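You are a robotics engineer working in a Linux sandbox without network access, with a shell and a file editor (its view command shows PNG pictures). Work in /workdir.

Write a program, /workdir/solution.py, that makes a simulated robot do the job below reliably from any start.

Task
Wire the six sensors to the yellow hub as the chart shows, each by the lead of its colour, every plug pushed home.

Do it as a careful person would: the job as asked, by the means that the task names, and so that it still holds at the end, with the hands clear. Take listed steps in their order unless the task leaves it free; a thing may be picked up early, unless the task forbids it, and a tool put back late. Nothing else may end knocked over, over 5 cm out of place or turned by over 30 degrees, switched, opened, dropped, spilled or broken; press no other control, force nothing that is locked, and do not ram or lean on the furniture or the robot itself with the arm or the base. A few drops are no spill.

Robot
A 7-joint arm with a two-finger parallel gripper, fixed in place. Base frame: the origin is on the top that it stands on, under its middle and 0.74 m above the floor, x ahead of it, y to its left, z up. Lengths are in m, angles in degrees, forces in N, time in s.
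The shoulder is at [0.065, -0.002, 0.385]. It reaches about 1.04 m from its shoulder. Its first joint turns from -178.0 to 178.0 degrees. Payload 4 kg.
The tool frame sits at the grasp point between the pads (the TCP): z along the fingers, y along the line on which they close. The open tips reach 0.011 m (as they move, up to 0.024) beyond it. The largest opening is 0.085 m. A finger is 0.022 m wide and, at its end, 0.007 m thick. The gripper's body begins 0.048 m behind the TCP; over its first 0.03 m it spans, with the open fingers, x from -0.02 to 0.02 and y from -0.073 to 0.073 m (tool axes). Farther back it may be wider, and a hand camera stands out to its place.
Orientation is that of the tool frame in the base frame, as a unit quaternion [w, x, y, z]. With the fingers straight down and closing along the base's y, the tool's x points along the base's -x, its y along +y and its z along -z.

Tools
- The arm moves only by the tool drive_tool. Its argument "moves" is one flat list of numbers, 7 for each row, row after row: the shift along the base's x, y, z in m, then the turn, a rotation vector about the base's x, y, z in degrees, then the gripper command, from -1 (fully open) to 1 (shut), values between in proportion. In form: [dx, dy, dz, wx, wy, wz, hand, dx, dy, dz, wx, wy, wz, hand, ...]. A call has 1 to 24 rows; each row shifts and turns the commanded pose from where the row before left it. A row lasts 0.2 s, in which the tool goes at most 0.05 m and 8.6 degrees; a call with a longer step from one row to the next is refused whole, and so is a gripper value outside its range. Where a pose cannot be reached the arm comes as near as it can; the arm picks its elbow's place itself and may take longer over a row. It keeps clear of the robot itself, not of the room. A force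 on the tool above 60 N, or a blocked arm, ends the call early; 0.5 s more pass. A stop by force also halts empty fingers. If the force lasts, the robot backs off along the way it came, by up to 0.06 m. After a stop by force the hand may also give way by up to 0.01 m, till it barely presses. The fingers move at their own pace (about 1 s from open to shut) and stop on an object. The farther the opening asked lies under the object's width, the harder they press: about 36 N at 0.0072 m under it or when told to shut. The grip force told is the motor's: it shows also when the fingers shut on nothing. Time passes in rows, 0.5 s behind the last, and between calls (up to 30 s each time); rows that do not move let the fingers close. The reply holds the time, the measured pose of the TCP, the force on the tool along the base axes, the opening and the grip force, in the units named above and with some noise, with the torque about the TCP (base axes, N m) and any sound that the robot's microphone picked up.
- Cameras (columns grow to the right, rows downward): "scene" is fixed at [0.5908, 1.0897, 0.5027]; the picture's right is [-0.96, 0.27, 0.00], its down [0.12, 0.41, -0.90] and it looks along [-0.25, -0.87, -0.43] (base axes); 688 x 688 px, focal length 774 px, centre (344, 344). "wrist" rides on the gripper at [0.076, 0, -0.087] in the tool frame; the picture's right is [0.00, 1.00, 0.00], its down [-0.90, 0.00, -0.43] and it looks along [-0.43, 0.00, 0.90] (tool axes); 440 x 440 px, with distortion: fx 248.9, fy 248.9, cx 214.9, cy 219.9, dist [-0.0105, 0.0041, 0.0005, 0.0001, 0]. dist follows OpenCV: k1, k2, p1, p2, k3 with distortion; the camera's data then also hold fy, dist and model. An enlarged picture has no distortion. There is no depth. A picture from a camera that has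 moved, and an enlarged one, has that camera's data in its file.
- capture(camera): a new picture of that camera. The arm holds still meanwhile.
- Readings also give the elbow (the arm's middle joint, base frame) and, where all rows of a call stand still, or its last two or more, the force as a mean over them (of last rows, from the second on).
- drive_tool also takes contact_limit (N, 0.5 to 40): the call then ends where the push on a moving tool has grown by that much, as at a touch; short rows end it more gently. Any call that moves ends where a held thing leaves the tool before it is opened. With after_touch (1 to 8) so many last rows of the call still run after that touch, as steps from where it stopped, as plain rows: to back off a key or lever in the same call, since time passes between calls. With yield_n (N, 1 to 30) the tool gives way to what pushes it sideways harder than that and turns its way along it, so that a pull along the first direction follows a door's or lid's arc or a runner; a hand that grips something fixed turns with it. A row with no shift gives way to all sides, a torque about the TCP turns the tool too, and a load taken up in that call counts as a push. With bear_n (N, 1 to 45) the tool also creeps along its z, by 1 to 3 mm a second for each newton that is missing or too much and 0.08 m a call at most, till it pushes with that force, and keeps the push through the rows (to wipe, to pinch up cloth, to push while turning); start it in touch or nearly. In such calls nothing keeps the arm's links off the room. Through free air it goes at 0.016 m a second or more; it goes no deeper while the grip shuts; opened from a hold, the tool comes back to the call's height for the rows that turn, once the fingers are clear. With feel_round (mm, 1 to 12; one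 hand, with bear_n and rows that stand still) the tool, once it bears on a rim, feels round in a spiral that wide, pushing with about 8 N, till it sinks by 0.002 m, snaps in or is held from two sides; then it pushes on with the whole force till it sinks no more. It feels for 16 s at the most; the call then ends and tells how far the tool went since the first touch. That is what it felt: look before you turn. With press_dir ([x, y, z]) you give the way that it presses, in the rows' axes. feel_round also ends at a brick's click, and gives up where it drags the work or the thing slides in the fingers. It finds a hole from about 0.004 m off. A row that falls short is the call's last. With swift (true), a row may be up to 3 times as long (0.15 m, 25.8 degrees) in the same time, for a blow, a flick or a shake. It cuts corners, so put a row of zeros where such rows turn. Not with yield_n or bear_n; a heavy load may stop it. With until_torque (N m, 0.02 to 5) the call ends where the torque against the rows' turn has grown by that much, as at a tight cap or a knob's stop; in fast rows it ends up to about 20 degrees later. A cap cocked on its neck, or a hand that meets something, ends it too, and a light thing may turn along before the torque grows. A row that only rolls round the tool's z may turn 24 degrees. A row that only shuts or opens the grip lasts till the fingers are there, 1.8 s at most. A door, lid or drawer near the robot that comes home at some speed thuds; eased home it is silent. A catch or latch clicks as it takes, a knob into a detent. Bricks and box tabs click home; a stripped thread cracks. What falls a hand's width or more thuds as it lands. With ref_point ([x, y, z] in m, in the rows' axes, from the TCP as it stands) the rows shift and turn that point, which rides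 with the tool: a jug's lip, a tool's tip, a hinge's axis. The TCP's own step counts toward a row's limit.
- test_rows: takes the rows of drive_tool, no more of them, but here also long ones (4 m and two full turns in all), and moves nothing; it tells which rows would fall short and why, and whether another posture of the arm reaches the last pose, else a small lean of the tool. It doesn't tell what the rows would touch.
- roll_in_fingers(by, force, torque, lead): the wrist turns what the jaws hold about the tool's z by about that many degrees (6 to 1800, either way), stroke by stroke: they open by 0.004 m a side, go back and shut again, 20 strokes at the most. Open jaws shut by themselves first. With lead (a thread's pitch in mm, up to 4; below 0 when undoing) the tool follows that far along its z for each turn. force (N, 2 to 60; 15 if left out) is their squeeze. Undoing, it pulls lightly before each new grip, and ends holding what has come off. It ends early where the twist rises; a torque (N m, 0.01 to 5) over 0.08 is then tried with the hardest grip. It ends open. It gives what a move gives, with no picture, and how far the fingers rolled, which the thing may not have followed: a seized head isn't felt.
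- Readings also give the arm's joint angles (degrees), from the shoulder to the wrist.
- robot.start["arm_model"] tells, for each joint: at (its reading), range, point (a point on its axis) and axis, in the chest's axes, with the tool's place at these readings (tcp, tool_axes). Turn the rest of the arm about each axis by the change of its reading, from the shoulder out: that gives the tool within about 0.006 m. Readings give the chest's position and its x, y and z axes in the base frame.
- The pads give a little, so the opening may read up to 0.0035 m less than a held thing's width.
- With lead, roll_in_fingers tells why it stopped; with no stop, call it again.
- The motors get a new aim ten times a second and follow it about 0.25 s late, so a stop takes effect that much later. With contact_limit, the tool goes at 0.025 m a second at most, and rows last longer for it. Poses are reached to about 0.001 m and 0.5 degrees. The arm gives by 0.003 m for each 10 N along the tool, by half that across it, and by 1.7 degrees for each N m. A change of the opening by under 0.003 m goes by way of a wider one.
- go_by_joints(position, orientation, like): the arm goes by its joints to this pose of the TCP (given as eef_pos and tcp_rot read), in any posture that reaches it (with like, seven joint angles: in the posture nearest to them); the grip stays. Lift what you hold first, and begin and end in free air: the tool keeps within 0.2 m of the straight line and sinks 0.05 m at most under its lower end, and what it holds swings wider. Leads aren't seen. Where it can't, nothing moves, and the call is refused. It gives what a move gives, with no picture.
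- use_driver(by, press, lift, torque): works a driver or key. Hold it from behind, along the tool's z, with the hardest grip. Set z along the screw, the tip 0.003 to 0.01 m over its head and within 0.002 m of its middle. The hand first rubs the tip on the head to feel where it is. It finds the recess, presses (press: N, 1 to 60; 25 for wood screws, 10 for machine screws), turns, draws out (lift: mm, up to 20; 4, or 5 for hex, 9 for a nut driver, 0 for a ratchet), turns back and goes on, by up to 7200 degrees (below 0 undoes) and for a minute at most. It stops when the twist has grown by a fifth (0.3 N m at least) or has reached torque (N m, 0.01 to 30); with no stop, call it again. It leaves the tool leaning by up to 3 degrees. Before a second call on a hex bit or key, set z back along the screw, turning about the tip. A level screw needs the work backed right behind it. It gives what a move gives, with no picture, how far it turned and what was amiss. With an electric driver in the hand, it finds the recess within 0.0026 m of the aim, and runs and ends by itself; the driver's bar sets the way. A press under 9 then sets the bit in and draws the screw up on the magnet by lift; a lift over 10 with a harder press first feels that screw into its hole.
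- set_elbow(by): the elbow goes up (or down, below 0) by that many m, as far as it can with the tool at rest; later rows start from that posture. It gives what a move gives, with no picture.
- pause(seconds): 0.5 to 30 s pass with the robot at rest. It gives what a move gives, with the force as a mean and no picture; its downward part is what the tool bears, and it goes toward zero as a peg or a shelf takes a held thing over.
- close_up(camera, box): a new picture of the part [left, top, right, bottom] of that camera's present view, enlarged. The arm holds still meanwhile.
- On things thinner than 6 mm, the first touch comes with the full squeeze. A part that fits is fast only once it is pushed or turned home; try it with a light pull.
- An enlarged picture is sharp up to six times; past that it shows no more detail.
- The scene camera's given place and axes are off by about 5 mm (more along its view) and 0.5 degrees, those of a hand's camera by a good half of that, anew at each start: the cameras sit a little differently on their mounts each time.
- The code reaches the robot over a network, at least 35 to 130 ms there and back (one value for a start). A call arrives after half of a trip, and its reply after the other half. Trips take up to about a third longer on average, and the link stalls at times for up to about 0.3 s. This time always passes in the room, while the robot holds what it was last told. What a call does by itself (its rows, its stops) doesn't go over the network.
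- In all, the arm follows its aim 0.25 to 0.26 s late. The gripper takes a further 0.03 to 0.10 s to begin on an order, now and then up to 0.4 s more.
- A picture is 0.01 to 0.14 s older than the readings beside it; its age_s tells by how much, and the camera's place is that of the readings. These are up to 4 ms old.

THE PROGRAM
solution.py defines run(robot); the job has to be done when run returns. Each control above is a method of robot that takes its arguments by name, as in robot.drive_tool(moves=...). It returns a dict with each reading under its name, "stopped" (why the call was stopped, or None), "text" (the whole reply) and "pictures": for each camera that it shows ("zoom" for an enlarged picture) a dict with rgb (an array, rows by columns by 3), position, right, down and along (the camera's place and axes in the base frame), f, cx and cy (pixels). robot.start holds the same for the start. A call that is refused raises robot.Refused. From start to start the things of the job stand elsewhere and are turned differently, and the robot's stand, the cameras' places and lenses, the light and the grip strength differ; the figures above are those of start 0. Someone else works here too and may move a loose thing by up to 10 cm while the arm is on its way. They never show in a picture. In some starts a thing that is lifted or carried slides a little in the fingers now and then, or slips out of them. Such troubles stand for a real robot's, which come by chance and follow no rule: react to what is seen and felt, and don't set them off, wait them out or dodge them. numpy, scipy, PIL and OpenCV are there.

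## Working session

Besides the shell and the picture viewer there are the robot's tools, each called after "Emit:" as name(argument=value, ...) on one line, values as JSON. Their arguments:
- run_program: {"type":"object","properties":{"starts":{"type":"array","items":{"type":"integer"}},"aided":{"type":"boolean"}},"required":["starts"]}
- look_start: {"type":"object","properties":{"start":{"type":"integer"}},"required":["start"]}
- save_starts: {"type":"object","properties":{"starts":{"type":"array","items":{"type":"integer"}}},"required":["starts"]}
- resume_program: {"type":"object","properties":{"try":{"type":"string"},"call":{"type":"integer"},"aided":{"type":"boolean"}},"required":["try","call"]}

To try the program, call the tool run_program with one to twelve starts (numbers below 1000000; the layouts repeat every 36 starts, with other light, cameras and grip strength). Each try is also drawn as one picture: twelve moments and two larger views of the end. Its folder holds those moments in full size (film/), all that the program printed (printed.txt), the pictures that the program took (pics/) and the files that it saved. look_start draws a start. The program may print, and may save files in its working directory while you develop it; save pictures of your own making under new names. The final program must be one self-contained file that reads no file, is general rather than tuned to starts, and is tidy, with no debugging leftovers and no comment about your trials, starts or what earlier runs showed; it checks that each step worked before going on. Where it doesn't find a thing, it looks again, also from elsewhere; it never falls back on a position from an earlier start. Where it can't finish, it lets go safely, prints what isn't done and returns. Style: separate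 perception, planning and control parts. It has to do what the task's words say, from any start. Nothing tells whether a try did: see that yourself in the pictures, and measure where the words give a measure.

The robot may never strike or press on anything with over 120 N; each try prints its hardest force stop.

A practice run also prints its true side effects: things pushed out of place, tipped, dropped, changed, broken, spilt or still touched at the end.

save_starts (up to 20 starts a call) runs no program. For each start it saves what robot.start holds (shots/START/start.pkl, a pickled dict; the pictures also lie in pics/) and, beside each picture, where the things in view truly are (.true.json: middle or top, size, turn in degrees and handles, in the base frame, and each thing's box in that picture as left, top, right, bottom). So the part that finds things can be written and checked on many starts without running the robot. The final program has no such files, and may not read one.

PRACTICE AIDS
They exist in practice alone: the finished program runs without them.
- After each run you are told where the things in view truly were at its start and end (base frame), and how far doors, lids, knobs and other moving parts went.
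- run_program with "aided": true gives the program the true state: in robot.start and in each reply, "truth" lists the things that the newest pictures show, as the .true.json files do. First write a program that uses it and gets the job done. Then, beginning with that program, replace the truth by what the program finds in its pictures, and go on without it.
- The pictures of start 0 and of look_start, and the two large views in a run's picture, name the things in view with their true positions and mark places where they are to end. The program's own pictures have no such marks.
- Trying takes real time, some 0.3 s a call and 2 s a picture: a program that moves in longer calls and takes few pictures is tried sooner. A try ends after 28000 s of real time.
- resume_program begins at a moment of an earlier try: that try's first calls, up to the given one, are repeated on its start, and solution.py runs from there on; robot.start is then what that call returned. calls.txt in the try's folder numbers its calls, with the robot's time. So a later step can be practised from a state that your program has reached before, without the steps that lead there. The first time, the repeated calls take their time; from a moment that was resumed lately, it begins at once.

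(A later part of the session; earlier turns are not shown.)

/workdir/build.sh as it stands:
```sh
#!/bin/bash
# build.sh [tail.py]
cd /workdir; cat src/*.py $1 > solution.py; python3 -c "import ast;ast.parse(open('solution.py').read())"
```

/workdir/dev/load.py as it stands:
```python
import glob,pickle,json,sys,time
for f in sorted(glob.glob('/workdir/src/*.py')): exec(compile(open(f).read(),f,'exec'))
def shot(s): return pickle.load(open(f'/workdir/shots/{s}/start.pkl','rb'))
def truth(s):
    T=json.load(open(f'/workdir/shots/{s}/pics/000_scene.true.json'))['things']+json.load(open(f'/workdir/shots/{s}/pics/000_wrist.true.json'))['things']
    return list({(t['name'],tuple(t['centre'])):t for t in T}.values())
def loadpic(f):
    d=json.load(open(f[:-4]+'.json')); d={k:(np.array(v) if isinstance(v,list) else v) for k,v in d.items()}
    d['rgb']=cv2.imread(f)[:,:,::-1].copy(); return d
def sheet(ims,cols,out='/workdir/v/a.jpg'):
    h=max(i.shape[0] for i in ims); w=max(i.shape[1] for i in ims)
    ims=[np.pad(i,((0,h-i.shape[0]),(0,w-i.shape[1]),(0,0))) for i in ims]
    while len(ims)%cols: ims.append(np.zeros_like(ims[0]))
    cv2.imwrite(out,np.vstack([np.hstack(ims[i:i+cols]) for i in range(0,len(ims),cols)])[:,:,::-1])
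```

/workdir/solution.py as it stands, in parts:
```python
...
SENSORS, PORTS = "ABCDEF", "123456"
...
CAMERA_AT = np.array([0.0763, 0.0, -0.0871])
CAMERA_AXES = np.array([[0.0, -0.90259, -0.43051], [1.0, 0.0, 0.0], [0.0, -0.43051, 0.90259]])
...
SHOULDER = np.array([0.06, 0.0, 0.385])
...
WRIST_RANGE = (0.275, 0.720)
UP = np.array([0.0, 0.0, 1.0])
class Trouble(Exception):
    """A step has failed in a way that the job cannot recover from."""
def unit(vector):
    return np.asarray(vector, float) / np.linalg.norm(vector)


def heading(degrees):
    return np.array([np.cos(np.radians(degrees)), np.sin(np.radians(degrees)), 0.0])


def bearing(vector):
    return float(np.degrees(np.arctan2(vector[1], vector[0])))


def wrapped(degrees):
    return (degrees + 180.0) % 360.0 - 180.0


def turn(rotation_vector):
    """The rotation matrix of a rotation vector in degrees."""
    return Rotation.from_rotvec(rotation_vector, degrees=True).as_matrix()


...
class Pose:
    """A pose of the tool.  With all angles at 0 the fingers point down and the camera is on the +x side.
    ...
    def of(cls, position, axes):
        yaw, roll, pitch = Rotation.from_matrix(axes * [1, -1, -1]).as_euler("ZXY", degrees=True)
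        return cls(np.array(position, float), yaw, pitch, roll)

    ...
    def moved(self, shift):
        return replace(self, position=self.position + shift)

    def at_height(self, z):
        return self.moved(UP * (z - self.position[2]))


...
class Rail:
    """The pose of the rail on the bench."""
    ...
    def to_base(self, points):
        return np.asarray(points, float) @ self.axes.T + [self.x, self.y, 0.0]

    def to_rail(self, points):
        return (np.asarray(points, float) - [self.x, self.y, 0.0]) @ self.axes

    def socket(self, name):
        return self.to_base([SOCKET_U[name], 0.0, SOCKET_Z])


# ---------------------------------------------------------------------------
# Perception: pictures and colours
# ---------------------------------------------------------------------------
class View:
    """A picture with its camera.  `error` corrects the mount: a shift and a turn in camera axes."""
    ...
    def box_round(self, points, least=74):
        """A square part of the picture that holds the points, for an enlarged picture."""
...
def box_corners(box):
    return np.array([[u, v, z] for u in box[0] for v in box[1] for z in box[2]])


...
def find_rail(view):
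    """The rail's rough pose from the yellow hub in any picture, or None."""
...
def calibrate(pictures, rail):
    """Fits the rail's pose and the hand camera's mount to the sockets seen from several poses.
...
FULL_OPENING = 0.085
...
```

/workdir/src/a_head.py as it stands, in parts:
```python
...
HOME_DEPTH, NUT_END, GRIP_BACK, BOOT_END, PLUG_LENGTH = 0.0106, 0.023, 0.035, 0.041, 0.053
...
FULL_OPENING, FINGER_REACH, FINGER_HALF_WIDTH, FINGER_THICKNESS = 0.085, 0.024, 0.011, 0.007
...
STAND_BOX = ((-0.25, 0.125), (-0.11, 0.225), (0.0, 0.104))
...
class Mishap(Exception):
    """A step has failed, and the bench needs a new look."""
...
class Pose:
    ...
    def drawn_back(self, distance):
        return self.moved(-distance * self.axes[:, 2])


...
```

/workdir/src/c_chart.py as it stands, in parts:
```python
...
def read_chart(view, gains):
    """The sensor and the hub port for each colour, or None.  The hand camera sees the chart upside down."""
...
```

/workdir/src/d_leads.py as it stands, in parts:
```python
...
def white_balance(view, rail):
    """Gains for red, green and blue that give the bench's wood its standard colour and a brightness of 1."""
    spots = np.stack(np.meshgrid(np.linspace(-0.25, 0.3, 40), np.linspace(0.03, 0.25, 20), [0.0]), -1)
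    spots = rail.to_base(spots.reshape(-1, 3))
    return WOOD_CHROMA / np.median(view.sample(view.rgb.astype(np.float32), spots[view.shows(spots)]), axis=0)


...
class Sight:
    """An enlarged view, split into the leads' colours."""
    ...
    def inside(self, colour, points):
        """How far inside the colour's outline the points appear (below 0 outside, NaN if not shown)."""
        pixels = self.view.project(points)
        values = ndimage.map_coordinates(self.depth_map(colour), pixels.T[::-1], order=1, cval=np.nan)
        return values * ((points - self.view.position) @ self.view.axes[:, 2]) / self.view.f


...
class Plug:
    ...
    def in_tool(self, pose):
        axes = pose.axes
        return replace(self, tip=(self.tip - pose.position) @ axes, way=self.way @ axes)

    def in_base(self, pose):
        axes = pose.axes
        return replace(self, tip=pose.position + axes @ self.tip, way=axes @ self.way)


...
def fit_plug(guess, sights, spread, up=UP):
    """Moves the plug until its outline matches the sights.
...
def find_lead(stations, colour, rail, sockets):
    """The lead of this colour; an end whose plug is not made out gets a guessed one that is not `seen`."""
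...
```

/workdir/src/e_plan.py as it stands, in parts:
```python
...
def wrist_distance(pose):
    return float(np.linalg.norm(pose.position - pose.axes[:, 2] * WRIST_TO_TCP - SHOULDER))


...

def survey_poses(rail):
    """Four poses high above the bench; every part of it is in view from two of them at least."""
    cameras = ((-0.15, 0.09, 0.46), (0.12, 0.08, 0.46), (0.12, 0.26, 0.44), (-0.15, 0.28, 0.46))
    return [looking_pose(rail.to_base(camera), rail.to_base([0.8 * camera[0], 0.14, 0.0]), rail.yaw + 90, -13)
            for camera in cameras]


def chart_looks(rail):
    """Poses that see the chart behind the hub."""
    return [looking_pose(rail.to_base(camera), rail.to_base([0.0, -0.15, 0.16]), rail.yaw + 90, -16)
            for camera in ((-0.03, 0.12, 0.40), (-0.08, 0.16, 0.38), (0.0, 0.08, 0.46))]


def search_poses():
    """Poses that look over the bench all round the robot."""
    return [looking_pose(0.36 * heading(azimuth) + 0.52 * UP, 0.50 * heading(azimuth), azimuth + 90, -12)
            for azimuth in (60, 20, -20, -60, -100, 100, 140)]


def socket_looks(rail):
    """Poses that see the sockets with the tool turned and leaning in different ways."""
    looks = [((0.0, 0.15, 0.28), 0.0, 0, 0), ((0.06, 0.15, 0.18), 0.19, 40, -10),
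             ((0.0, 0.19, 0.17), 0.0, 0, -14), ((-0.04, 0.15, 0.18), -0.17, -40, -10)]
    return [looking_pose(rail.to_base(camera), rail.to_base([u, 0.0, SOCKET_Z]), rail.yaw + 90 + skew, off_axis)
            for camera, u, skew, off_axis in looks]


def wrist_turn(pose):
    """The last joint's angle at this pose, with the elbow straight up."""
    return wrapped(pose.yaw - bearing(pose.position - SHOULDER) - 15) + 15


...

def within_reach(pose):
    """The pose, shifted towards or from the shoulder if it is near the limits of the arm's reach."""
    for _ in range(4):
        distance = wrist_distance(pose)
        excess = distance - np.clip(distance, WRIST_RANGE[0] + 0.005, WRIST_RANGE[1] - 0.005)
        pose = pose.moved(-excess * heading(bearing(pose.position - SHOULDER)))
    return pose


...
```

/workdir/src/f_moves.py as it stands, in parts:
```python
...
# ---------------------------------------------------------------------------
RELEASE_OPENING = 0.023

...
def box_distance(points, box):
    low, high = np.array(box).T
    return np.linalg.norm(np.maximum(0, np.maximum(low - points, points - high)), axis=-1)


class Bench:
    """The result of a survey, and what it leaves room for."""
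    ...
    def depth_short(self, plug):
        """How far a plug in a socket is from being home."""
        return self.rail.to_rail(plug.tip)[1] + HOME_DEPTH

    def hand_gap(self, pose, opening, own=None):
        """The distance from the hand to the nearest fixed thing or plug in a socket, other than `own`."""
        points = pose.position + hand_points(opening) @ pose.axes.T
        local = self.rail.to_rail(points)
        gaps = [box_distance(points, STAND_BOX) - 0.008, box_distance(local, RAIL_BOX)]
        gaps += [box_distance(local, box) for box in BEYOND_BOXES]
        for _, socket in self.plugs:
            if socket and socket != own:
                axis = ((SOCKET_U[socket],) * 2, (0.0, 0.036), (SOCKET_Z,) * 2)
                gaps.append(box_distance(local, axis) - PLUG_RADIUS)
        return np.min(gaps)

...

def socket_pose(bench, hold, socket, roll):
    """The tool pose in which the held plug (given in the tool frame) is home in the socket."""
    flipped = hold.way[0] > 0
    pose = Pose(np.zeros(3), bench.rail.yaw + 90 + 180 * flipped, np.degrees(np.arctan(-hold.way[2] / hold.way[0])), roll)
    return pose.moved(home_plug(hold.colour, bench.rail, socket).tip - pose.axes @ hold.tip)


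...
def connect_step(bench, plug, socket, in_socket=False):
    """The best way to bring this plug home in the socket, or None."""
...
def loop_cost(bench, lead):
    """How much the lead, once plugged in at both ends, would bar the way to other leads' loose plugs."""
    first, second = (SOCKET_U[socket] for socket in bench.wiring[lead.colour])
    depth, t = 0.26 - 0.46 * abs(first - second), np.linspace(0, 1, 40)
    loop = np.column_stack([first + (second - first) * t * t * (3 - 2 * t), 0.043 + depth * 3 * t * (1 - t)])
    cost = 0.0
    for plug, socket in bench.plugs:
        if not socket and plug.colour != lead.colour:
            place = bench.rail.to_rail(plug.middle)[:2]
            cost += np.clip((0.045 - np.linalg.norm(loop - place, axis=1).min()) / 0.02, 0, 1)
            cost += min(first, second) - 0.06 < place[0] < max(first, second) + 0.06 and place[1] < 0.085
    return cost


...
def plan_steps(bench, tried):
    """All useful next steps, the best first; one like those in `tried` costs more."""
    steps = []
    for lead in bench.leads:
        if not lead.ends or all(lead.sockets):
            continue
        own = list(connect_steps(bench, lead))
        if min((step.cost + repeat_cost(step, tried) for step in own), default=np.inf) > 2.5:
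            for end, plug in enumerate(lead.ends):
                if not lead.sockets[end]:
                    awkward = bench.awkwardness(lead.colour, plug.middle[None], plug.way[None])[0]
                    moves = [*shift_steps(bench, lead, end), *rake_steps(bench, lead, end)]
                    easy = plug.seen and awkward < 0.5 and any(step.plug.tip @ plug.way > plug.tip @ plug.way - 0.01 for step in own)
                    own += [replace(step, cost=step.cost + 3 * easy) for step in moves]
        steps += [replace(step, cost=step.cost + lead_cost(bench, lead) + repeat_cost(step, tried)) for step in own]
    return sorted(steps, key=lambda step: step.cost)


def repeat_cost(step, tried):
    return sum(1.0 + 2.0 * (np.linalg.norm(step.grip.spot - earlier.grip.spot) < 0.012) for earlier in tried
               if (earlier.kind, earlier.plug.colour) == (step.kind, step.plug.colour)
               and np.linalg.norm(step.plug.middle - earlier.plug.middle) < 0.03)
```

```bash
cd /workdir && python3 - <<'EOF'
import re
s=open('src/e_plan.py').read()
i=s.index('def within_reach')
s=s[:i]+'''def within_reach(pose, near=WRIST_RANGE[0] + 0.005, far=WRIST_RANGE[1] - 0.005):
    """The pose, shifted towards or from the shoulder if it is near the limits of the arm's reach."""
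    for _ in range(4):
        distance = wrist_distance(pose)
        pose = pose.moved((np.clip(distance, near, far) - distance) * heading(bearing(pose.position - SHOULDER)))
    return pose


def change_between(start, end):
    """The shift and the rotation vector that lead from one pose to the other."""
    return end.position - start.position, Rotation.from_matrix(end.axes @ start.axes.T).as_rotvec(degrees=True)


def poses_between(start, end, step, angle):
    """Poses up to `end` in steps of at most that size, on a line that is straight as far as the reach allows."""
    first, last = (np.array([wrist_turn(pose), pose.pitch, pose.roll]) for pose in (start, end))
    reach = [*WRIST_RANGE, wrist_distance(start), wrist_distance(end)]

    def pose_at(share):
        position = start.position + share * (end.position - start.position)
        twist, pitch, roll = first + share * (last - first)
        return within_reach(Pose(position, bearing(position - SHOULDER) + twist, pitch, roll), min(reach), max(reach))

    count = 1
    while True:
        poses = [pose_at(index / count) for index in range(1, count)] + [end]
        sizes = np.linalg.norm([change_between(*pair) for pair in zip([start] + poses, poses)], axis=-1)
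        excess = np.max(sizes / [step, angle])
        if excess <= 1 or count > 200:
            return poses
        count = int(np.ceil(count * excess))


'''
open('src/e_plan.py','w').write(s)
EOF
cat > src/g_arm.py <<'EOF'
# ---------------------------------------------------------------------------
# Control: the arm
# ---------------------------------------------------------------------------
def grip_command(opening):
    return float(np.clip(1 - 2 * opening / FULL_OPENING, -1, 1))


class Arm:
    """Moves the tool, and keeps the commanded pose (`aim`) beside the measured one (`pose`)."""

    def __init__(self, robot):
        self.robot = robot
        self.lens = robot.start["pictures"]["wrist"]
        self.camera_error = np.zeros(6)
        self.opening = FULL_OPENING
        self.sounds = ""
        self.note(robot.start)
        self.aim = self.pose

    def note(self, reply):
        w, x, y, z = reply["tcp_rot"]
        self.pose = Pose.of(reply["eef_pos"], Rotation.from_quat([x, y, z, w]).as_matrix())
        self.force = np.array(reply.get("mean force", reply["force"]), float)
        self.width = reply["width"]
        self.joints = reply["joint angles"]
        self.sounds += " " + str(reply.get("heard", ""))

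    def go(self, *poses, step=0.045, angle=8.0, rest=0, **options):
        """Moves through the poses and rests for so many rows; returns False if a stop cut it short."""
        rows, last, command = [], self.aim, grip_command(self.opening)
        for goal in poses:
            for pose in poses_between(last, goal, step, angle):
                rows.append([*map(float, np.concatenate(change_between(last, pose))), command])
                last = pose
        rows += [[0.0] * 6 + [command]] * rest
        for first in range(0, len(rows), 24):
            reply = self.robot.drive_tool(moves=sum(rows[first:first + 24], []), **options)
            self.note(reply)
            if reply["stopped"]:
                self.aim = self.pose
                return False
        self.aim = last
        return True

    def reach(self, *poses, **options):
        """Like `go`, for moves that nothing should stop."""
        if not self.go(*poses, **options):
            raise Mishap("the arm was stopped on its way")

    def set_opening(self, opening):
        self.opening = opening
        self.go(self.aim)

    def settle(self, pose, tolerance=0.0006, tries=5):
        """Nudges the tool until it is measured at the pose, or meets something."""
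        for _ in range(tries):
            shift, spin = change_between(self.pose, pose)
            if np.linalg.norm(shift) < tolerance and np.linalg.norm(spin) < 0.8:
                break
            if not self.go(Pose.of(self.aim.position + 0.8 * shift, turn(0.8 * spin) @ self.aim.axes), contact_limit=6):
                break
        self.aim = self.pose

    def swing_to(self, pose):
        """Goes by the joints into the posture with the elbow up and the last joint free to turn."""
        x, y, z, w = Rotation.from_matrix(pose.axes).as_quat()
        like = [bearing(pose.position - SHOULDER), 25, 0, 70, 0, 85, wrist_turn(pose)]
        try:
            self.note(self.robot.go_by_joints(position=[float(value) for value in pose.position],
                                              orientation=[float(value) for value in (w, x, y, z)],
                                              like=[float(value) for value in like]))
            self.aim = self.pose
        except self.robot.Refused:
            self.go(pose)

    def look(self):
        return View(self.robot.capture(camera="wrist")["pictures"]["wrist"], self.camera_error)

    def look_at(self, points):
        """An enlarged view of the points from the hand camera."""
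        axes = self.pose.axes
        right, down, along = (axes @ CAMERA_AXES).T
        place = dict(position=self.pose.position + axes @ CAMERA_AT, right=right, down=down, along=along)
        box = View({**self.lens, **place}, self.camera_error).box_round(points)
        return View(self.robot.close_up(camera="wrist", box=box)["pictures"]["zoom"], self.camera_error)


EOF
cat > src/h_job.py <<'EOF'
# ---------------------------------------------------------------------------
# Control: getting to know the bench
# ---------------------------------------------------------------------------
def rail_guesses(arm):
    """Rough poses of the rail: from the scene camera first, then from the hand camera all round the robot."""
    yield find_rail(View(arm.robot.start["pictures"]["scene"]))
    yield find_rail(View(arm.robot.capture(camera="scene")["pictures"]["scene"]))
    for pose in search_poses():
        arm.swing_to(pose)
        yield find_rail(arm.look())


def measure_rail(arm):
    """Finds the rail, and calibrates the hand camera on its sockets."""
    arm.go(within_reach(arm.aim.at_height(0.42)))
    for rail in filter(None, rail_guesses(arm)):
        arm.swing_to(survey_poses(rail)[0])
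        rail = find_rail(arm.look()) or rail
        pictures = []
        for pose in socket_looks(rail):
            arm.go(pose, rest=1)
            pictures.append(arm.look().picture)
        rail, error, sound = calibrate(pictures, rail)
        arm.go(survey_poses(rail)[0], rest=1)
        if sound:
            arm.camera_error = error
            return rail
    raise Trouble("the hub was not found")


def learn_wiring(arm, rail, gains):
    """Reads the chart from several poses, until two readings agree."""
    readings = []
    for pose in chart_looks(rail):
        arm.go(pose, rest=1)
        reading = read_chart(arm.look(), gains)
        if reading in readings:
            return reading
        readings += [reading] if reading else []
    if len(readings) != 1:
        raise Trouble("the chart could not be read")
    return readings[0]


# ---------------------------------------------------------------------------
# Control: the job
# ---------------------------------------------------------------------------
TRAVEL_Z, CARRY_Z = 0.16, 0.12
# Where to try next, sideways and up, when the tip meets the socket's face instead of its hole.
SEARCH_OFFSETS = ((0, 0), (0, 0.003), (0, -0.003), (0, 0.0058), (0, -0.0058), (0.0025, 0), (-0.0025, 0))
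MOST_STEPS = 60


class Job:
    """Surveys the bench, does the best step, and goes on so until every plug is home."""

    def __init__(self, arm):
        self.arm = arm
        self.rail = measure_rail(arm)
        self.gains = white_balance(arm.look(), self.rail)
        self.wiring = learn_wiring(arm, self.rail, self.gains)
        self.tried = []
        self.bench = None

    def work(self):
        actions = {"connect": self.connect, "shift": self.shift, "rake": self.rake}
        idle = 0
        for _ in range(MOST_STEPS):
            self.survey(idle)
            if not self.bench.undone():
                return
            steps = plan_steps(self.bench, self.tried)
            idle = 0 if steps else idle + 1
            if idle > 3:
                raise Trouble("no way was found to get hold of the remaining plugs")
            if steps:
                self.tried.append(steps[0])
                try:
                    actions[steps[0].kind](steps[0])
                except Mishap as mishap:
                    print(f"{steps[0].plug.colour} lead: {mishap}; looking again")
                self.withdraw()
        raise Trouble("too many steps have failed")

    def survey(self, variant):
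        """Looks at the whole bench from above, and finds the leads."""
        arm, rail, stations = self.arm, self.rail, []
        arm.opening, arm.aim = FULL_OPENING, arm.pose
        for pose in survey_poses(rail, variant):
            arm.go(pose, rest=1)
            stations.append([Sight(arm.look_at(rail.to_base(box_corners((part, (0.0, 0.32), (0.0, 0.0))))), self.gains)
                             for part in ((-0.48, 0.04), (-0.02, 0.46))])
        leads = [find_lead(stations, colour, rail, sockets) for colour, sockets in self.wiring.items()]
        self.bench = Bench(rail, self.wiring, leads)

    def sight_of(self, point, reach):
        corners = point + box_corners(((-reach, reach), (-reach, reach), (0.0, 0.0)))
        return Sight(self.arm.look_at(corners), self.gains)

    def look_closely(self, grip):
        """Brings the hand over the grip, and returns two sights of the spot taken on the way."""
        arm, above = self.arm, grip.pose.drawn_back(0.05)
        high = above.moved(0.07 * UP)
        beside = [within_reach(high.moved(side * 0.05 * grip.pose.axes[:, 1])) for side in (1, -1)]
        aside = max(beside, key=lambda pose: self.bench.hand_gap(pose, grip.opening))
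        arm.opening = grip.opening
        arm.reach(within_reach(aside.moved(0.06 * UP)), aside, rest=1)
        sights = [self.sight_of(grip.spot, 0.045)]
        arm.reach(within_reach(high), within_reach(above, *WRIST_RANGE), step=0.025, rest=1)
        return sights + [self.sight_of(grip.spot, 0.04)]

    def refind(self, plug, sights):
        found = fit_plug(plug, sights, [0.004, 0.004, 0.004, 0.2, 0.15])
        if not found.seen or np.linalg.norm(found.middle - plug.middle) > 0.012:
            raise Mishap("the plug is not where it was seen")
        return found

    def take(self, grip):
        """Comes down on the spot and shuts the fingers on the lead."""
        arm = self.arm
        arm.opening = grip.opening
        arm.reach(grip.pose.drawn_back(0.025), step=0.015)
        arm.settle(grip.pose.drawn_back(0.025), tolerance=0.001)
        if arm.go(grip.pose.drawn_back(0.001), step=0.005, contact_limit=6):
            arm.settle(grip.pose, tries=3)
        if (grip.pose.position - arm.pose.position) @ grip.pose.axes[:, 2] > 0.4 * grip.radius + 0.001:
            raise Mishap("something is under the fingers")
        arm.set_opening(0.0)
        self.check_hold(grip)

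    def check_hold(self, grip):
        if not -0.0036 < self.arm.width - 2 * grip.radius < 0.002:
            raise Mishap("the fingers do not hold what they should")

    def connect(self, step):
        """Grips the plug, carries it to its socket and pushes it home."""
        arm = self.arm
        plug = self.refind(step.plug, self.look_closely(step.grip))
        step = connect_step(self.bench, plug, step.socket, step.in_socket)
        if not step:
            raise Mishap("there is no room to grip the plug")
        self.take(step.grip)
        hold = centred(step.plug.in_tool(arm.pose))
        if not step.in_socket:
            self.carry(step)
            hold = self.measure_hold(hold)
        self.push_home(step, hold)

    def carry(self, step):
        """Brings the gripped plug over the other leads, to just in front of its socket."""
        arm = self.arm
        before = step.goal.moved(self.rail.outward * (HOME_DEPTH + 0.012))
        lifted = arm.aim.drawn_back(0.03)
        arm.reach(lifted, step=0.01)
        arm.reach(*carry_poses(lifted, before), step=0.02, angle=6.0)
        arm.reach(before, step=0.01, rest=1)
        self.check_hold(step.grip)

    def measure_hold(self, hold):
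        """Where the plug now lies in the fingers."""
        pose = self.arm.pose
        guess = hold.in_base(pose)
        found = fit_plug(guess, [self.sight_of(guess.middle, 0.03)], [0.003, 0.0005, 0.001, 0.01, 0.08], -pose.axes[:, 2])
        self.found = found.in_tool(pose)
        return hold

    def push_home(self, step, hold):
        """Feels for the socket's hole with the tip, and pushes the plug in until it snaps."""
        arm, outward = self.arm, self.rail.outward
        for sideways, up in SEARCH_OFFSETS:
            home = socket_pose(self.bench, hold, step.socket, step.goal.roll).moved(self.rail.axes @ [sideways, 0, up])
            if not step.in_socket:
                before = home.moved(outward * (HOME_DEPTH + 0.004))
                arm.reach(arm.aim.moved(outward * ((before.position - arm.aim.position) @ outward)), before, step=0.01)
                arm.settle(before)
            arm.sounds = ""
            arm.go(home, step=0.004, rest=2)
            if (arm.pose.position - home.position) @ outward < HOME_DEPTH - 0.001:
                arm.go(home.moved(-0.016 * outward), step=0.003, rest=2)
            self.check_hold(step.grip)
            if "snap" in arm.sounds or (arm.pose.position - home.position) @ outward < 0.001:
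                arm.go(home, step=0.008)
                arm.set_opening(RELEASE_OPENING)
                return
            if step.in_socket:
                break
        raise Mishap("the plug did not go into its socket")

    def shift(self, step):
        """Lifts the lead by a plug or by its cable, and lays it down elsewhere."""
        arm, grip = self.arm, step.grip
        offset = spot_offset(step.plug.colour, grip, self.look_closely(grip))
        self.take(replace(grip, pose=grip.pose.moved(offset)))
        arm.reach(arm.aim.drawn_back(0.025), step.goal.moved(0.025 * UP), step=0.012, angle=5.0)
        arm.go(step.goal, step=0.005, contact_limit=5)
        arm.set_opening(grip.opening)

    def rake(self, step):
        """Sets the shut fingers down behind the lead, or on it, and draws it away from the rail."""
        arm, grip = self.arm, step.grip
        spot_offset(step.plug.colour, grip, self.look_closely(replace(grip, opening=RELEASE_OPENING)))
        arm.set_opening(0.0)
        arm.reach(grip.pose.drawn_back(0.015), step=0.015)
        arm.settle(grip.pose.drawn_back(0.015))
        floor = grip.pose.at_height(FINGER_REACH * -grip.pose.axes[2, 2] + 0.0005)
        options = {} if arm.go(floor, step=0.003, contact_limit=4) else dict(bear_n=6)
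        arm.go(arm.aim.moved(step.goal.position - grip.pose.position), step=0.006, **options)

    def withdraw(self):
        """Lays down what the fingers may still hold, and lifts the hand clear."""
        arm = self.arm
        if arm.opening == 0 and arm.width > 0.001:
            self.lay_down()
        arm.go(arm.aim.drawn_back(0.04), step=0.015)
        arm.go(within_reach(arm.aim.at_height(max(TRAVEL_Z, arm.aim.position[2]))), step=0.03)

    def lay_down(self):
        arm = self.arm
        if arm.pose.position[2] > 0.045:
            v = self.rail.to_rail(arm.aim.position)[1]
            arm.go(within_reach(arm.aim.moved(self.rail.outward * max(0.0, 0.11 - v))), step=0.012)
            arm.go(arm.aim.at_height(0.028), step=0.005, contact_limit=5)
        arm.set_opening(arm.width + 0.012)


def run(robot):
    job = None
    try:
        job = Job(Arm(robot))
        job.work()
        print("All twelve plugs are home.")
    except Trouble as trouble:
        undone = job.bench.undone() if job else ["all six leads"]
        print(f"Stopped, as {trouble}.  Not done: {', '.join(undone)}.")
EOF
python3 - <<'EOF'
s=open('/workdir/src/e_plan.py').read()
s=s.replace('''def survey_poses(rail):
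    """Four poses high above the bench; every part of it is in view from two of them at least."""
    cameras = ((-0.15, 0.09, 0.46), (0.12, 0.08, 0.46), (0.12, 0.26, 0.44), (-0.15, 0.28, 0.46))
''','''def survey_poses(rail, variant=0):
    """Four poses high above the bench; every part of it is in view from two of them at least."""
    cameras = np.array([(-0.15, 0.09, 0.46), (0.12, 0.08, 0.46), (0.12, 0.26, 0.44), (-0.15, 0.28, 0.46)])
    cameras += [(0, 0, 0), (-0.06, 0.04, -0.04), (0.05, 0.02, -0.06), (0, 0.06, 0.02)][variant]
''')
open('/workdir/src/e_plan.py','w').write(s)
s=open('/workdir/src/f_moves.py').read()
s=s.replace('''    def hand_gap(self, pose''','''    def undone(self):
        """The connections that are not made yet, in words."""
        home = [socket for plug, socket in self.plugs if socket and self.depth_short(plug) < HOME_TOLERANCE]
        return [f"{colour} lead to {'sensor' if socket in SENSORS else 'hub port'} {socket}"
                for colour, sockets in self.wiring.items() for socket in sockets if socket not in home]

    def hand_gap(self, pose''')
s=s.replace("RELEASE_OPENING = 0.023","RELEASE_OPENING, HOME_TOLERANCE = 0.023, 0.0035")
s=s.replace('''def socket_pose(bench''','''def centred(hold):
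    """A plug, given in the tool frame, as it lies once the pads have shut on it."""
    way = unit(hold.way * [1, 0, 1])
    return replace(hold, tip=hold.middle * [1, 0, 1] + GRIP_BACK * way, way=way)


def spot_offset(colour, grip, sights):
    """How far to the side of the grip's spot the lead lies in these sights."""
    offsets = np.outer(np.linspace(-0.008, 0.008, 33), unit(np.cross(UP, grip.way)))
    depths = np.mean([sight.inside(colour, grip.spot + offsets + along * grip.way)
                      for sight in sights for along in (-0.004, 0.0, 0.004)], axis=0)
    if not np.nan_to_num(depths, nan=-1).max() > -0.001:
        raise Mishap("the lead is not where it was seen")
    return offsets[np.nanargmax(depths)]


def carry_poses(start, end):
    """The way of a held plug from just above the bench to above `end`."""
    near_stand = min(box_distance(pose.position, STAND_BOX) for pose in (start, end)) < 0.06
    height = 0.145 if near_stand else 0.12
    way = (end.position - start.position) * [1, 1, 0]
    risen = start.moved(way * min(0.5, 0.025 / max(np.linalg.norm(way), 1e-3)))
    return [within_reach(pose.at_height(height)) for pose in (risen, end)]


def socket_pose(bench''')
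s=s.replace('''    for lead in bench.leads:
        if not lead.ends or all(lead.sockets):
''','''    for plug, socket in bench.plugs:
        if socket and bench.depth_short(plug) >= HOME_TOLERANCE:
            step = connect_step(bench, plug, socket, in_socket=True)
            steps += [replace(step, cost=repeat_cost(step, tried) - 5)] if step else []
    for lead in bench.leads:
        if not lead.ends or all(lead.sockets):
''')
open('/workdir/src/f_moves.py','w').write(s)
EOF
cat > dev/tail.py <<'EOF'


# ======================= DEV TAIL =======================
import pickle as _pk, time as _time, traceback as _tb
_LOG=open('log.txt','w')
def _log(*a): print(*a,file=_LOG,flush=True)
_S={'n':0,'rail':None,'k':0}
def _mm(p): return '('+','.join(f'{a*1000:.1f}' for a in (_S['rail'].to_rail(p) if _S['rail'] else p))+')'
def _pp(p): return f"{_mm(p.position)} y{wrapped(p.yaw-(_S['rail'].yaw if _S['rail'] else 0)):.1f} p{p.pitch:.1f} r{p.roll:.1f}"
def _pl(p): return f"mid{np.round(p.middle*1000,1)} tip{np.round(p.tip*1000,1)} tilt{np.degrees(np.arcsin(p.way[2])):.1f} fit{p.misfit*1000:.2f}"
class _Robot:
    def __init__(s,r): s.r=r; s.start=r.start; s.Refused=r.Refused
    def __getattr__(s,name):
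        def call(**k):
            r=getattr(s.r,name)(**k); _S['n']+=1
            if 'eef_pos' in r:
                w,x,y,z=r['tcp_rot']; p=Pose.of(r['eef_pos'],Rotation.from_quat([x,y,z,w]).as_matrix())
                f=np.array(r.get('mean force',r['force'])); f=f@_S['rail'].axes if _S['rail'] else f
                o={a:b for a,b in k.items() if a not in('moves','position','orientation','like')}
                _log(f"  #{_S['n']} t{r['t']:.0f} {name[:5]} n{len(k.get('moves',[]))//7} {o or ''} {_pp(p)} F{np.round(f,1)} w{r['width']*1000:.1f} j{[int(a) for a in r['joint angles']]} {r.get('heard','')} {r['stopped'] or ''}")
            else: _log(f"  #{_S['n']} {name}")
            return r
        return call
def _wrap(owner,name,before=None,after=None):
    g=globals(); f=getattr(owner,name) if owner else g[name]
    def w(*a,**k):
        if before: before(*a,**k)
        try: r=f(*a,**k)
        except Mishap as e:
            _log('  MISHAP in',name,e); raise
        if after: after(r,*a,**k)
        return r
    setattr(owner,name,w) if owner else g.__setitem__(name,w)
def _jpg(pic):
    d={k:v for k,v in pic.items() if k!='rgb'}; d['png']=cv2.imencode('.png',np.asarray(pic['rgb']))[1]; return d
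def _after_rail(r,arm): _S['rail']=r; _log('RAIL',r,arm.camera_error); _S['err']=arm.camera_error
def _after_survey(r,job,*a):
    _S['k']+=1; b=job.bench
    _log(f"SURVEY {_S['k']} call {_S['n']} undone {len(b.undone())} "+' '.join(f"{s}:{b.depth_short(p)*1000:.1f}" for p,s in b.plugs if s))
    _pk.dump(dict(rail=vars(job.rail),err=job.arm.camera_error,gains=job.gains,wiring=job.wiring,call=_S['n'],
        leads=[dict(vars(L),ends=[vars(p) for p in L.ends]) for L in b.leads]),open(f"survey{_S['k']:02d}.pkl",'wb'))
def _after_plan(steps,bench,tried):
    for i,x in enumerate(steps[:3]): _log('STEP' if i==0 else '  alt',_say(x))
def _say(x):
    g=x.grip
    return f"{x.kind} {x.plug.colour} plug{_mm(x.plug.middle)} grip {_pp(g.pose)} rad{g.radius*1000:.1f} o{g.opening*1000:.0f} -> {x.socket or ''} {_pp(x.goal)} cost {x.cost:.1f}"
_wrap(None,'measure_rail',after=_after_rail)
_wrap(None,'read_chart',after=lambda r,*a:_log('CHART',r))
_wrap(Job,'survey',after=_after_survey)
_wrap(None,'plan_steps',after=_after_plan)
_wrap(Job,'refind',after=lambda r,job,p,s:_log(f"  REFIND {_mm(p.middle)}->{_mm(r.middle)} dir {wrapped(bearing(p.way)-job.rail.yaw):.0f}->{wrapped(bearing(r.way)-job.rail.yaw):.0f} tilt {np.degrees(p.way[2]):.1f}->{np.degrees(r.way[2]):.1f} fit {r.misfit*1000:.2f}"))
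_wrap(Job,'take',before=lambda job,g:_log('  TAKE',_pp(g.pose),f'o{g.opening*1000:.0f}'))
_wrap(Job,'carry',before=lambda job,s:_log('  CARRY'))
def _after_hold(r,job,h):
    _log('  HOLD was',_pl(h),'| found',_pl(job.found),'| used',_pl(r))
_wrap(Job,'measure_hold',after=_after_hold)
_wrap(Job,'push_home',before=lambda job,s,h:_log('  PUSH home',_pp(socket_pose(job.bench,h,s.socket,s.goal.roll))),after=lambda r,job,s,h:_log('  HOME',s.socket))
_wrap(None,'spot_offset',after=lambda r,*a:_log('  OFFSET',np.round(r*1000,1)))
for _n in ('connect','shift','rake'): _wrap(Job,_n)
_wrap(Job,'withdraw',before=lambda job:_log('  WITHDRAW'))
_run=run
def run(robot):
    t=_time.time()
    try: _run(_Robot(robot))
    except Exception: _log(_tb.format_exc()); print(_tb.format_exc()[-600:])
    print('surveys',_S['k'],'calls',_S['n'],'real',int(_time.time()-t))
EOF
./build.sh dev/tail.py && echo "MOST_STEPS=4" >> solution.py && python3 -c "
exec(open('dev/load.py').read())
import time
r=Rail(0.4,0.1,40)
P=survey_poses(r); t=time.time(); print(len(poses_between(P[0],P[1],.045,8)),len(poses_between(P[0],Pose(r.to_base([-.27,.05,.13]),r.yaw),.02,6)),time.time()-t)"; python3 --version
```

```text
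6 20 0.006989002227783203
Python 3.13.15
```

Emit:
run_program(starts=[0,3,18])

```text
start 0: the program ran to its end; ended at 199 s after 153 calls; force stops 0; side effects: none; picture: runs/009_start0/film.png
truly, at the start (base frame, m): yellow lead middle [0.361, 0.24, 0.003]; yellow plug middle [0.493, 0.395, 0.008], turned 139.0 degrees; yellow plug middle [0.23, 0.084, 0.008], turned 145.0 degrees; green lead middle [0.368, 0.428, 0.003]; green plug middle [0.507, 0.577, 0.008], turned 132.0 degrees; green plug middle [0.209, 0.302, 0.008], turned 112.0 degrees; purple lead middle [0.535, 0.299, 0.003]; purple plug middle [0.685, 0.437, 0.008], turned 122.0 degrees; purple plug middle [0.382, 0.162, 0.008], turned 124.0 degrees; orange lead middle [0.309, 0.326, 0.003]; orange plug middle [0.463, 0.46, 0.008], turned 128.0 degrees; orange plug middle [0.152, 0.194, 0.008], turned 127.0 degrees; blue lead middle [0.353, 0.103, 0.003]; blue plug middle [0.502, 0.242, 0.008], turned 123.0 degrees; blue plug middle [0.205, -0.039, 0.008], turned 127.0 degrees; red lead middle [0.304, 0.173, 0.004]
truly, at the end (base frame, m): yellow lead middle [0.491, 0.392, 0.015]; yellow plug middle [0.629, 0.354, 0.045], turned -141.0 degrees; yellow plug middle [0.364, 0.265, 0.008], turned 137.0 degrees; green lead middle [0.368, 0.428, 0.003]; green plug middle [0.507, 0.577, 0.008], turned 132.0 degrees; green plug middle [0.209, 0.302, 0.008], turned 112.0 degrees; purple lead middle [0.405, 0.264, 0.027]; purple plug middle [0.551, 0.276, 0.045], turned -45.0 degrees; purple plug middle [0.394, 0.119, 0.045], turned 50.0 degrees; orange lead middle [0.309, 0.326, 0.003]; orange plug middle [0.463, 0.46, 0.008], turned 128.0 degrees; orange plug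 middle [0.152, 0.194, 0.008], turned 127.0 degrees; blue lead middle [0.353, 0.103, 0.003]; blue plug middle [0.502, 0.242, 0.008], turned 123.0 degrees; blue plug middle [0.205, -0.039, 0.008], turned 127.0 degrees; red lead middle [0.316, 0.176, 0.004]
Stopped, as too many steps have failed.  Not done: yellow lead to hub port 3, green lead to sensor B, green lead to hub port 1, orange lead to sensor D, orange lead to hub port 2, blue lead to sensor E, blue lead to hub port 6, red lead to sensor F, red lead to hub port 4.
surveys 4 calls 153 real 167

start 3: the program ran to its end; ended at 199 s after 161 calls; force stops 0; side effects: none; picture: runs/009_start3/film.png
truly, at the start (base frame, m): yellow lead middle [0.506, 0.247, 0.003]; yellow plug middle [0.71, 0.256, 0.008], turned 88.0 degrees; yellow plug middle [0.301, 0.242, 0.008], turned 88.0 degrees; green lead middle [0.488, 0.392, 0.003]; green plug middle [0.691, 0.414, 0.008], turned 93.0 degrees; green plug middle [0.284, 0.372, 0.008], turned 92.0 degrees; purple lead middle [0.552, 0.3, 0.003]; purple plug middle [0.757, 0.3, 0.008], turned 86.0 degrees; purple plug middle [0.348, 0.304, 0.008], turned 86.0 degrees; orange lead middle [0.334, 0.427, 0.003]; orange plug middle [0.539, 0.42, 0.008], turned 84.0 degrees; orange plug middle [0.13, 0.436, 0.008], turned 84.0 degrees; blue lead middle [0.333, 0.26, 0.003]; blue plug middle [0.538, 0.258, 0.008], turned 85.0 degrees; blue plug middle [0.129, 0.264, 0.008], turned 85.0 degrees; red lead middle [0.458, 0.324, 0.003]
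truly, at the end (base frame, m): yellow lead middle [0.506, 0.247, 0.003]; yellow plug middle [0.71, 0.256, 0.008], turned 88.0 degrees; yellow plug middle [0.301, 0.242, 0.008], turned 88.0 degrees; green lead middle [0.488, 0.392, 0.003]; green plug middle [0.691, 0.414, 0.008], turned 93.0 degrees; green plug middle [0.284, 0.372, 0.008], turned 77.0 degrees; purple lead middle [0.523, 0.301, 0.026]; purple plug middle [0.635, 0.206, 0.045], turned 179.0 degrees; purple plug middle [0.413, 0.206, 0.045], turned 179.0 degrees; orange lead middle [0.334, 0.427, 0.003]; orange plug middle [0.539, 0.42, 0.008], turned 84.0 degrees; orange plug middle [0.13, 0.436, 0.008], turned 84.0 degrees; blue lead middle [0.333, 0.26, 0.003]; blue plug middle [0.538, 0.258, 0.008], turned 85.0 degrees; blue plug middle [0.129, 0.264, 0.008], turned 85.0 degrees; red lead middle [0.231, 0.332, 0.025]
Stopped, as too many steps have failed.  Not done: yellow lead to sensor A, yellow lead to hub port 3, green lead to sensor B, green lead to hub port 1, orange lead to sensor D, orange lead to hub port 2, blue lead to sensor E, blue lead to hub port 6, red lead to hub port 4.
surveys 4 calls 161 real 163

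start 18: the program ran to its end; ended at 165 s after 132 calls; force stops 0; side effects: none; picture: runs/009_start18/film.png
truly, at the start (base frame, m): yellow lead middle [0.626, 0.426, 0.003]; yellow plug middle [0.831, 0.432, 0.008], turned 87.0 degrees; yellow plug middle [0.422, 0.424, 0.008], turned 88.0 degrees; green lead middle [0.539, 0.522, 0.003]; green plug middle [0.744, 0.532, 0.008], turned 89.0 degrees; green plug middle [0.335, 0.515, 0.008], turned 88.0 degrees; purple lead middle [0.638, 0.259, 0.003]; purple plug middle [0.842, 0.242, 0.008], turned 78.0 degrees; purple plug middle [0.434, 0.276, 0.008], turned 82.0 degrees; orange lead middle [0.301, 0.43, 0.003]; orange plug middle [0.503, 0.462, 0.008], turned 95.0 degrees; orange plug middle [0.098, 0.4, 0.008], turned 95.0 degrees; blue lead middle [0.302, 0.271, 0.003]; blue plug middle [0.505, 0.295, 0.008], turned 104.0 degrees; blue plug middle [0.099, 0.249, 0.008], turned 100.0 degrees; red lead middle [0.458, 0.328, 0.003]
truly, at the end (base frame, m): yellow lead middle [0.626, 0.426, 0.003]; yellow plug middle [0.831, 0.432, 0.008], turned 87.0 degrees; yellow plug middle [0.422, 0.424, 0.008], turned 85.0 degrees; green lead middle [0.539, 0.522, 0.003]; green plug middle [0.744, 0.532, 0.008], turned 89.0 degrees; green plug middle [0.335, 0.515, 0.008], turned 88.0 degrees; purple lead middle [0.638, 0.269, 0.005]; purple plug middle [0.842, 0.257, 0.008], turned -94.0 degrees; purple plug middle [0.434, 0.289, 0.008], turned 87.0 degrees; orange lead middle [0.301, 0.43, 0.003]; orange plug middle [0.503, 0.462, 0.008], turned 95.0 degrees; orange plug middle [0.098, 0.4, 0.008], turned 95.0 degrees; blue lead middle [0.348, 0.381, 0.014]; blue plug middle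 [0.529, 0.368, 0.008], turned -109.0 degrees; blue plug middle [0.25, 0.256, 0.045], turned 152.0 degrees; red lead middle [0.458, 0.328, 0.003]
Stopped, as too many steps have failed.  Not done: yellow lead to sensor A, yellow lead to hub port 3, green lead to sensor B, green lead to hub port 1, purple lead to sensor C, purple lead to hub port 5, orange lead to sensor D, orange lead to hub port 2, blue lead to hub port 6, red lead to sensor F, red lead to hub port 4.
surveys 4 calls 132 real 134
```

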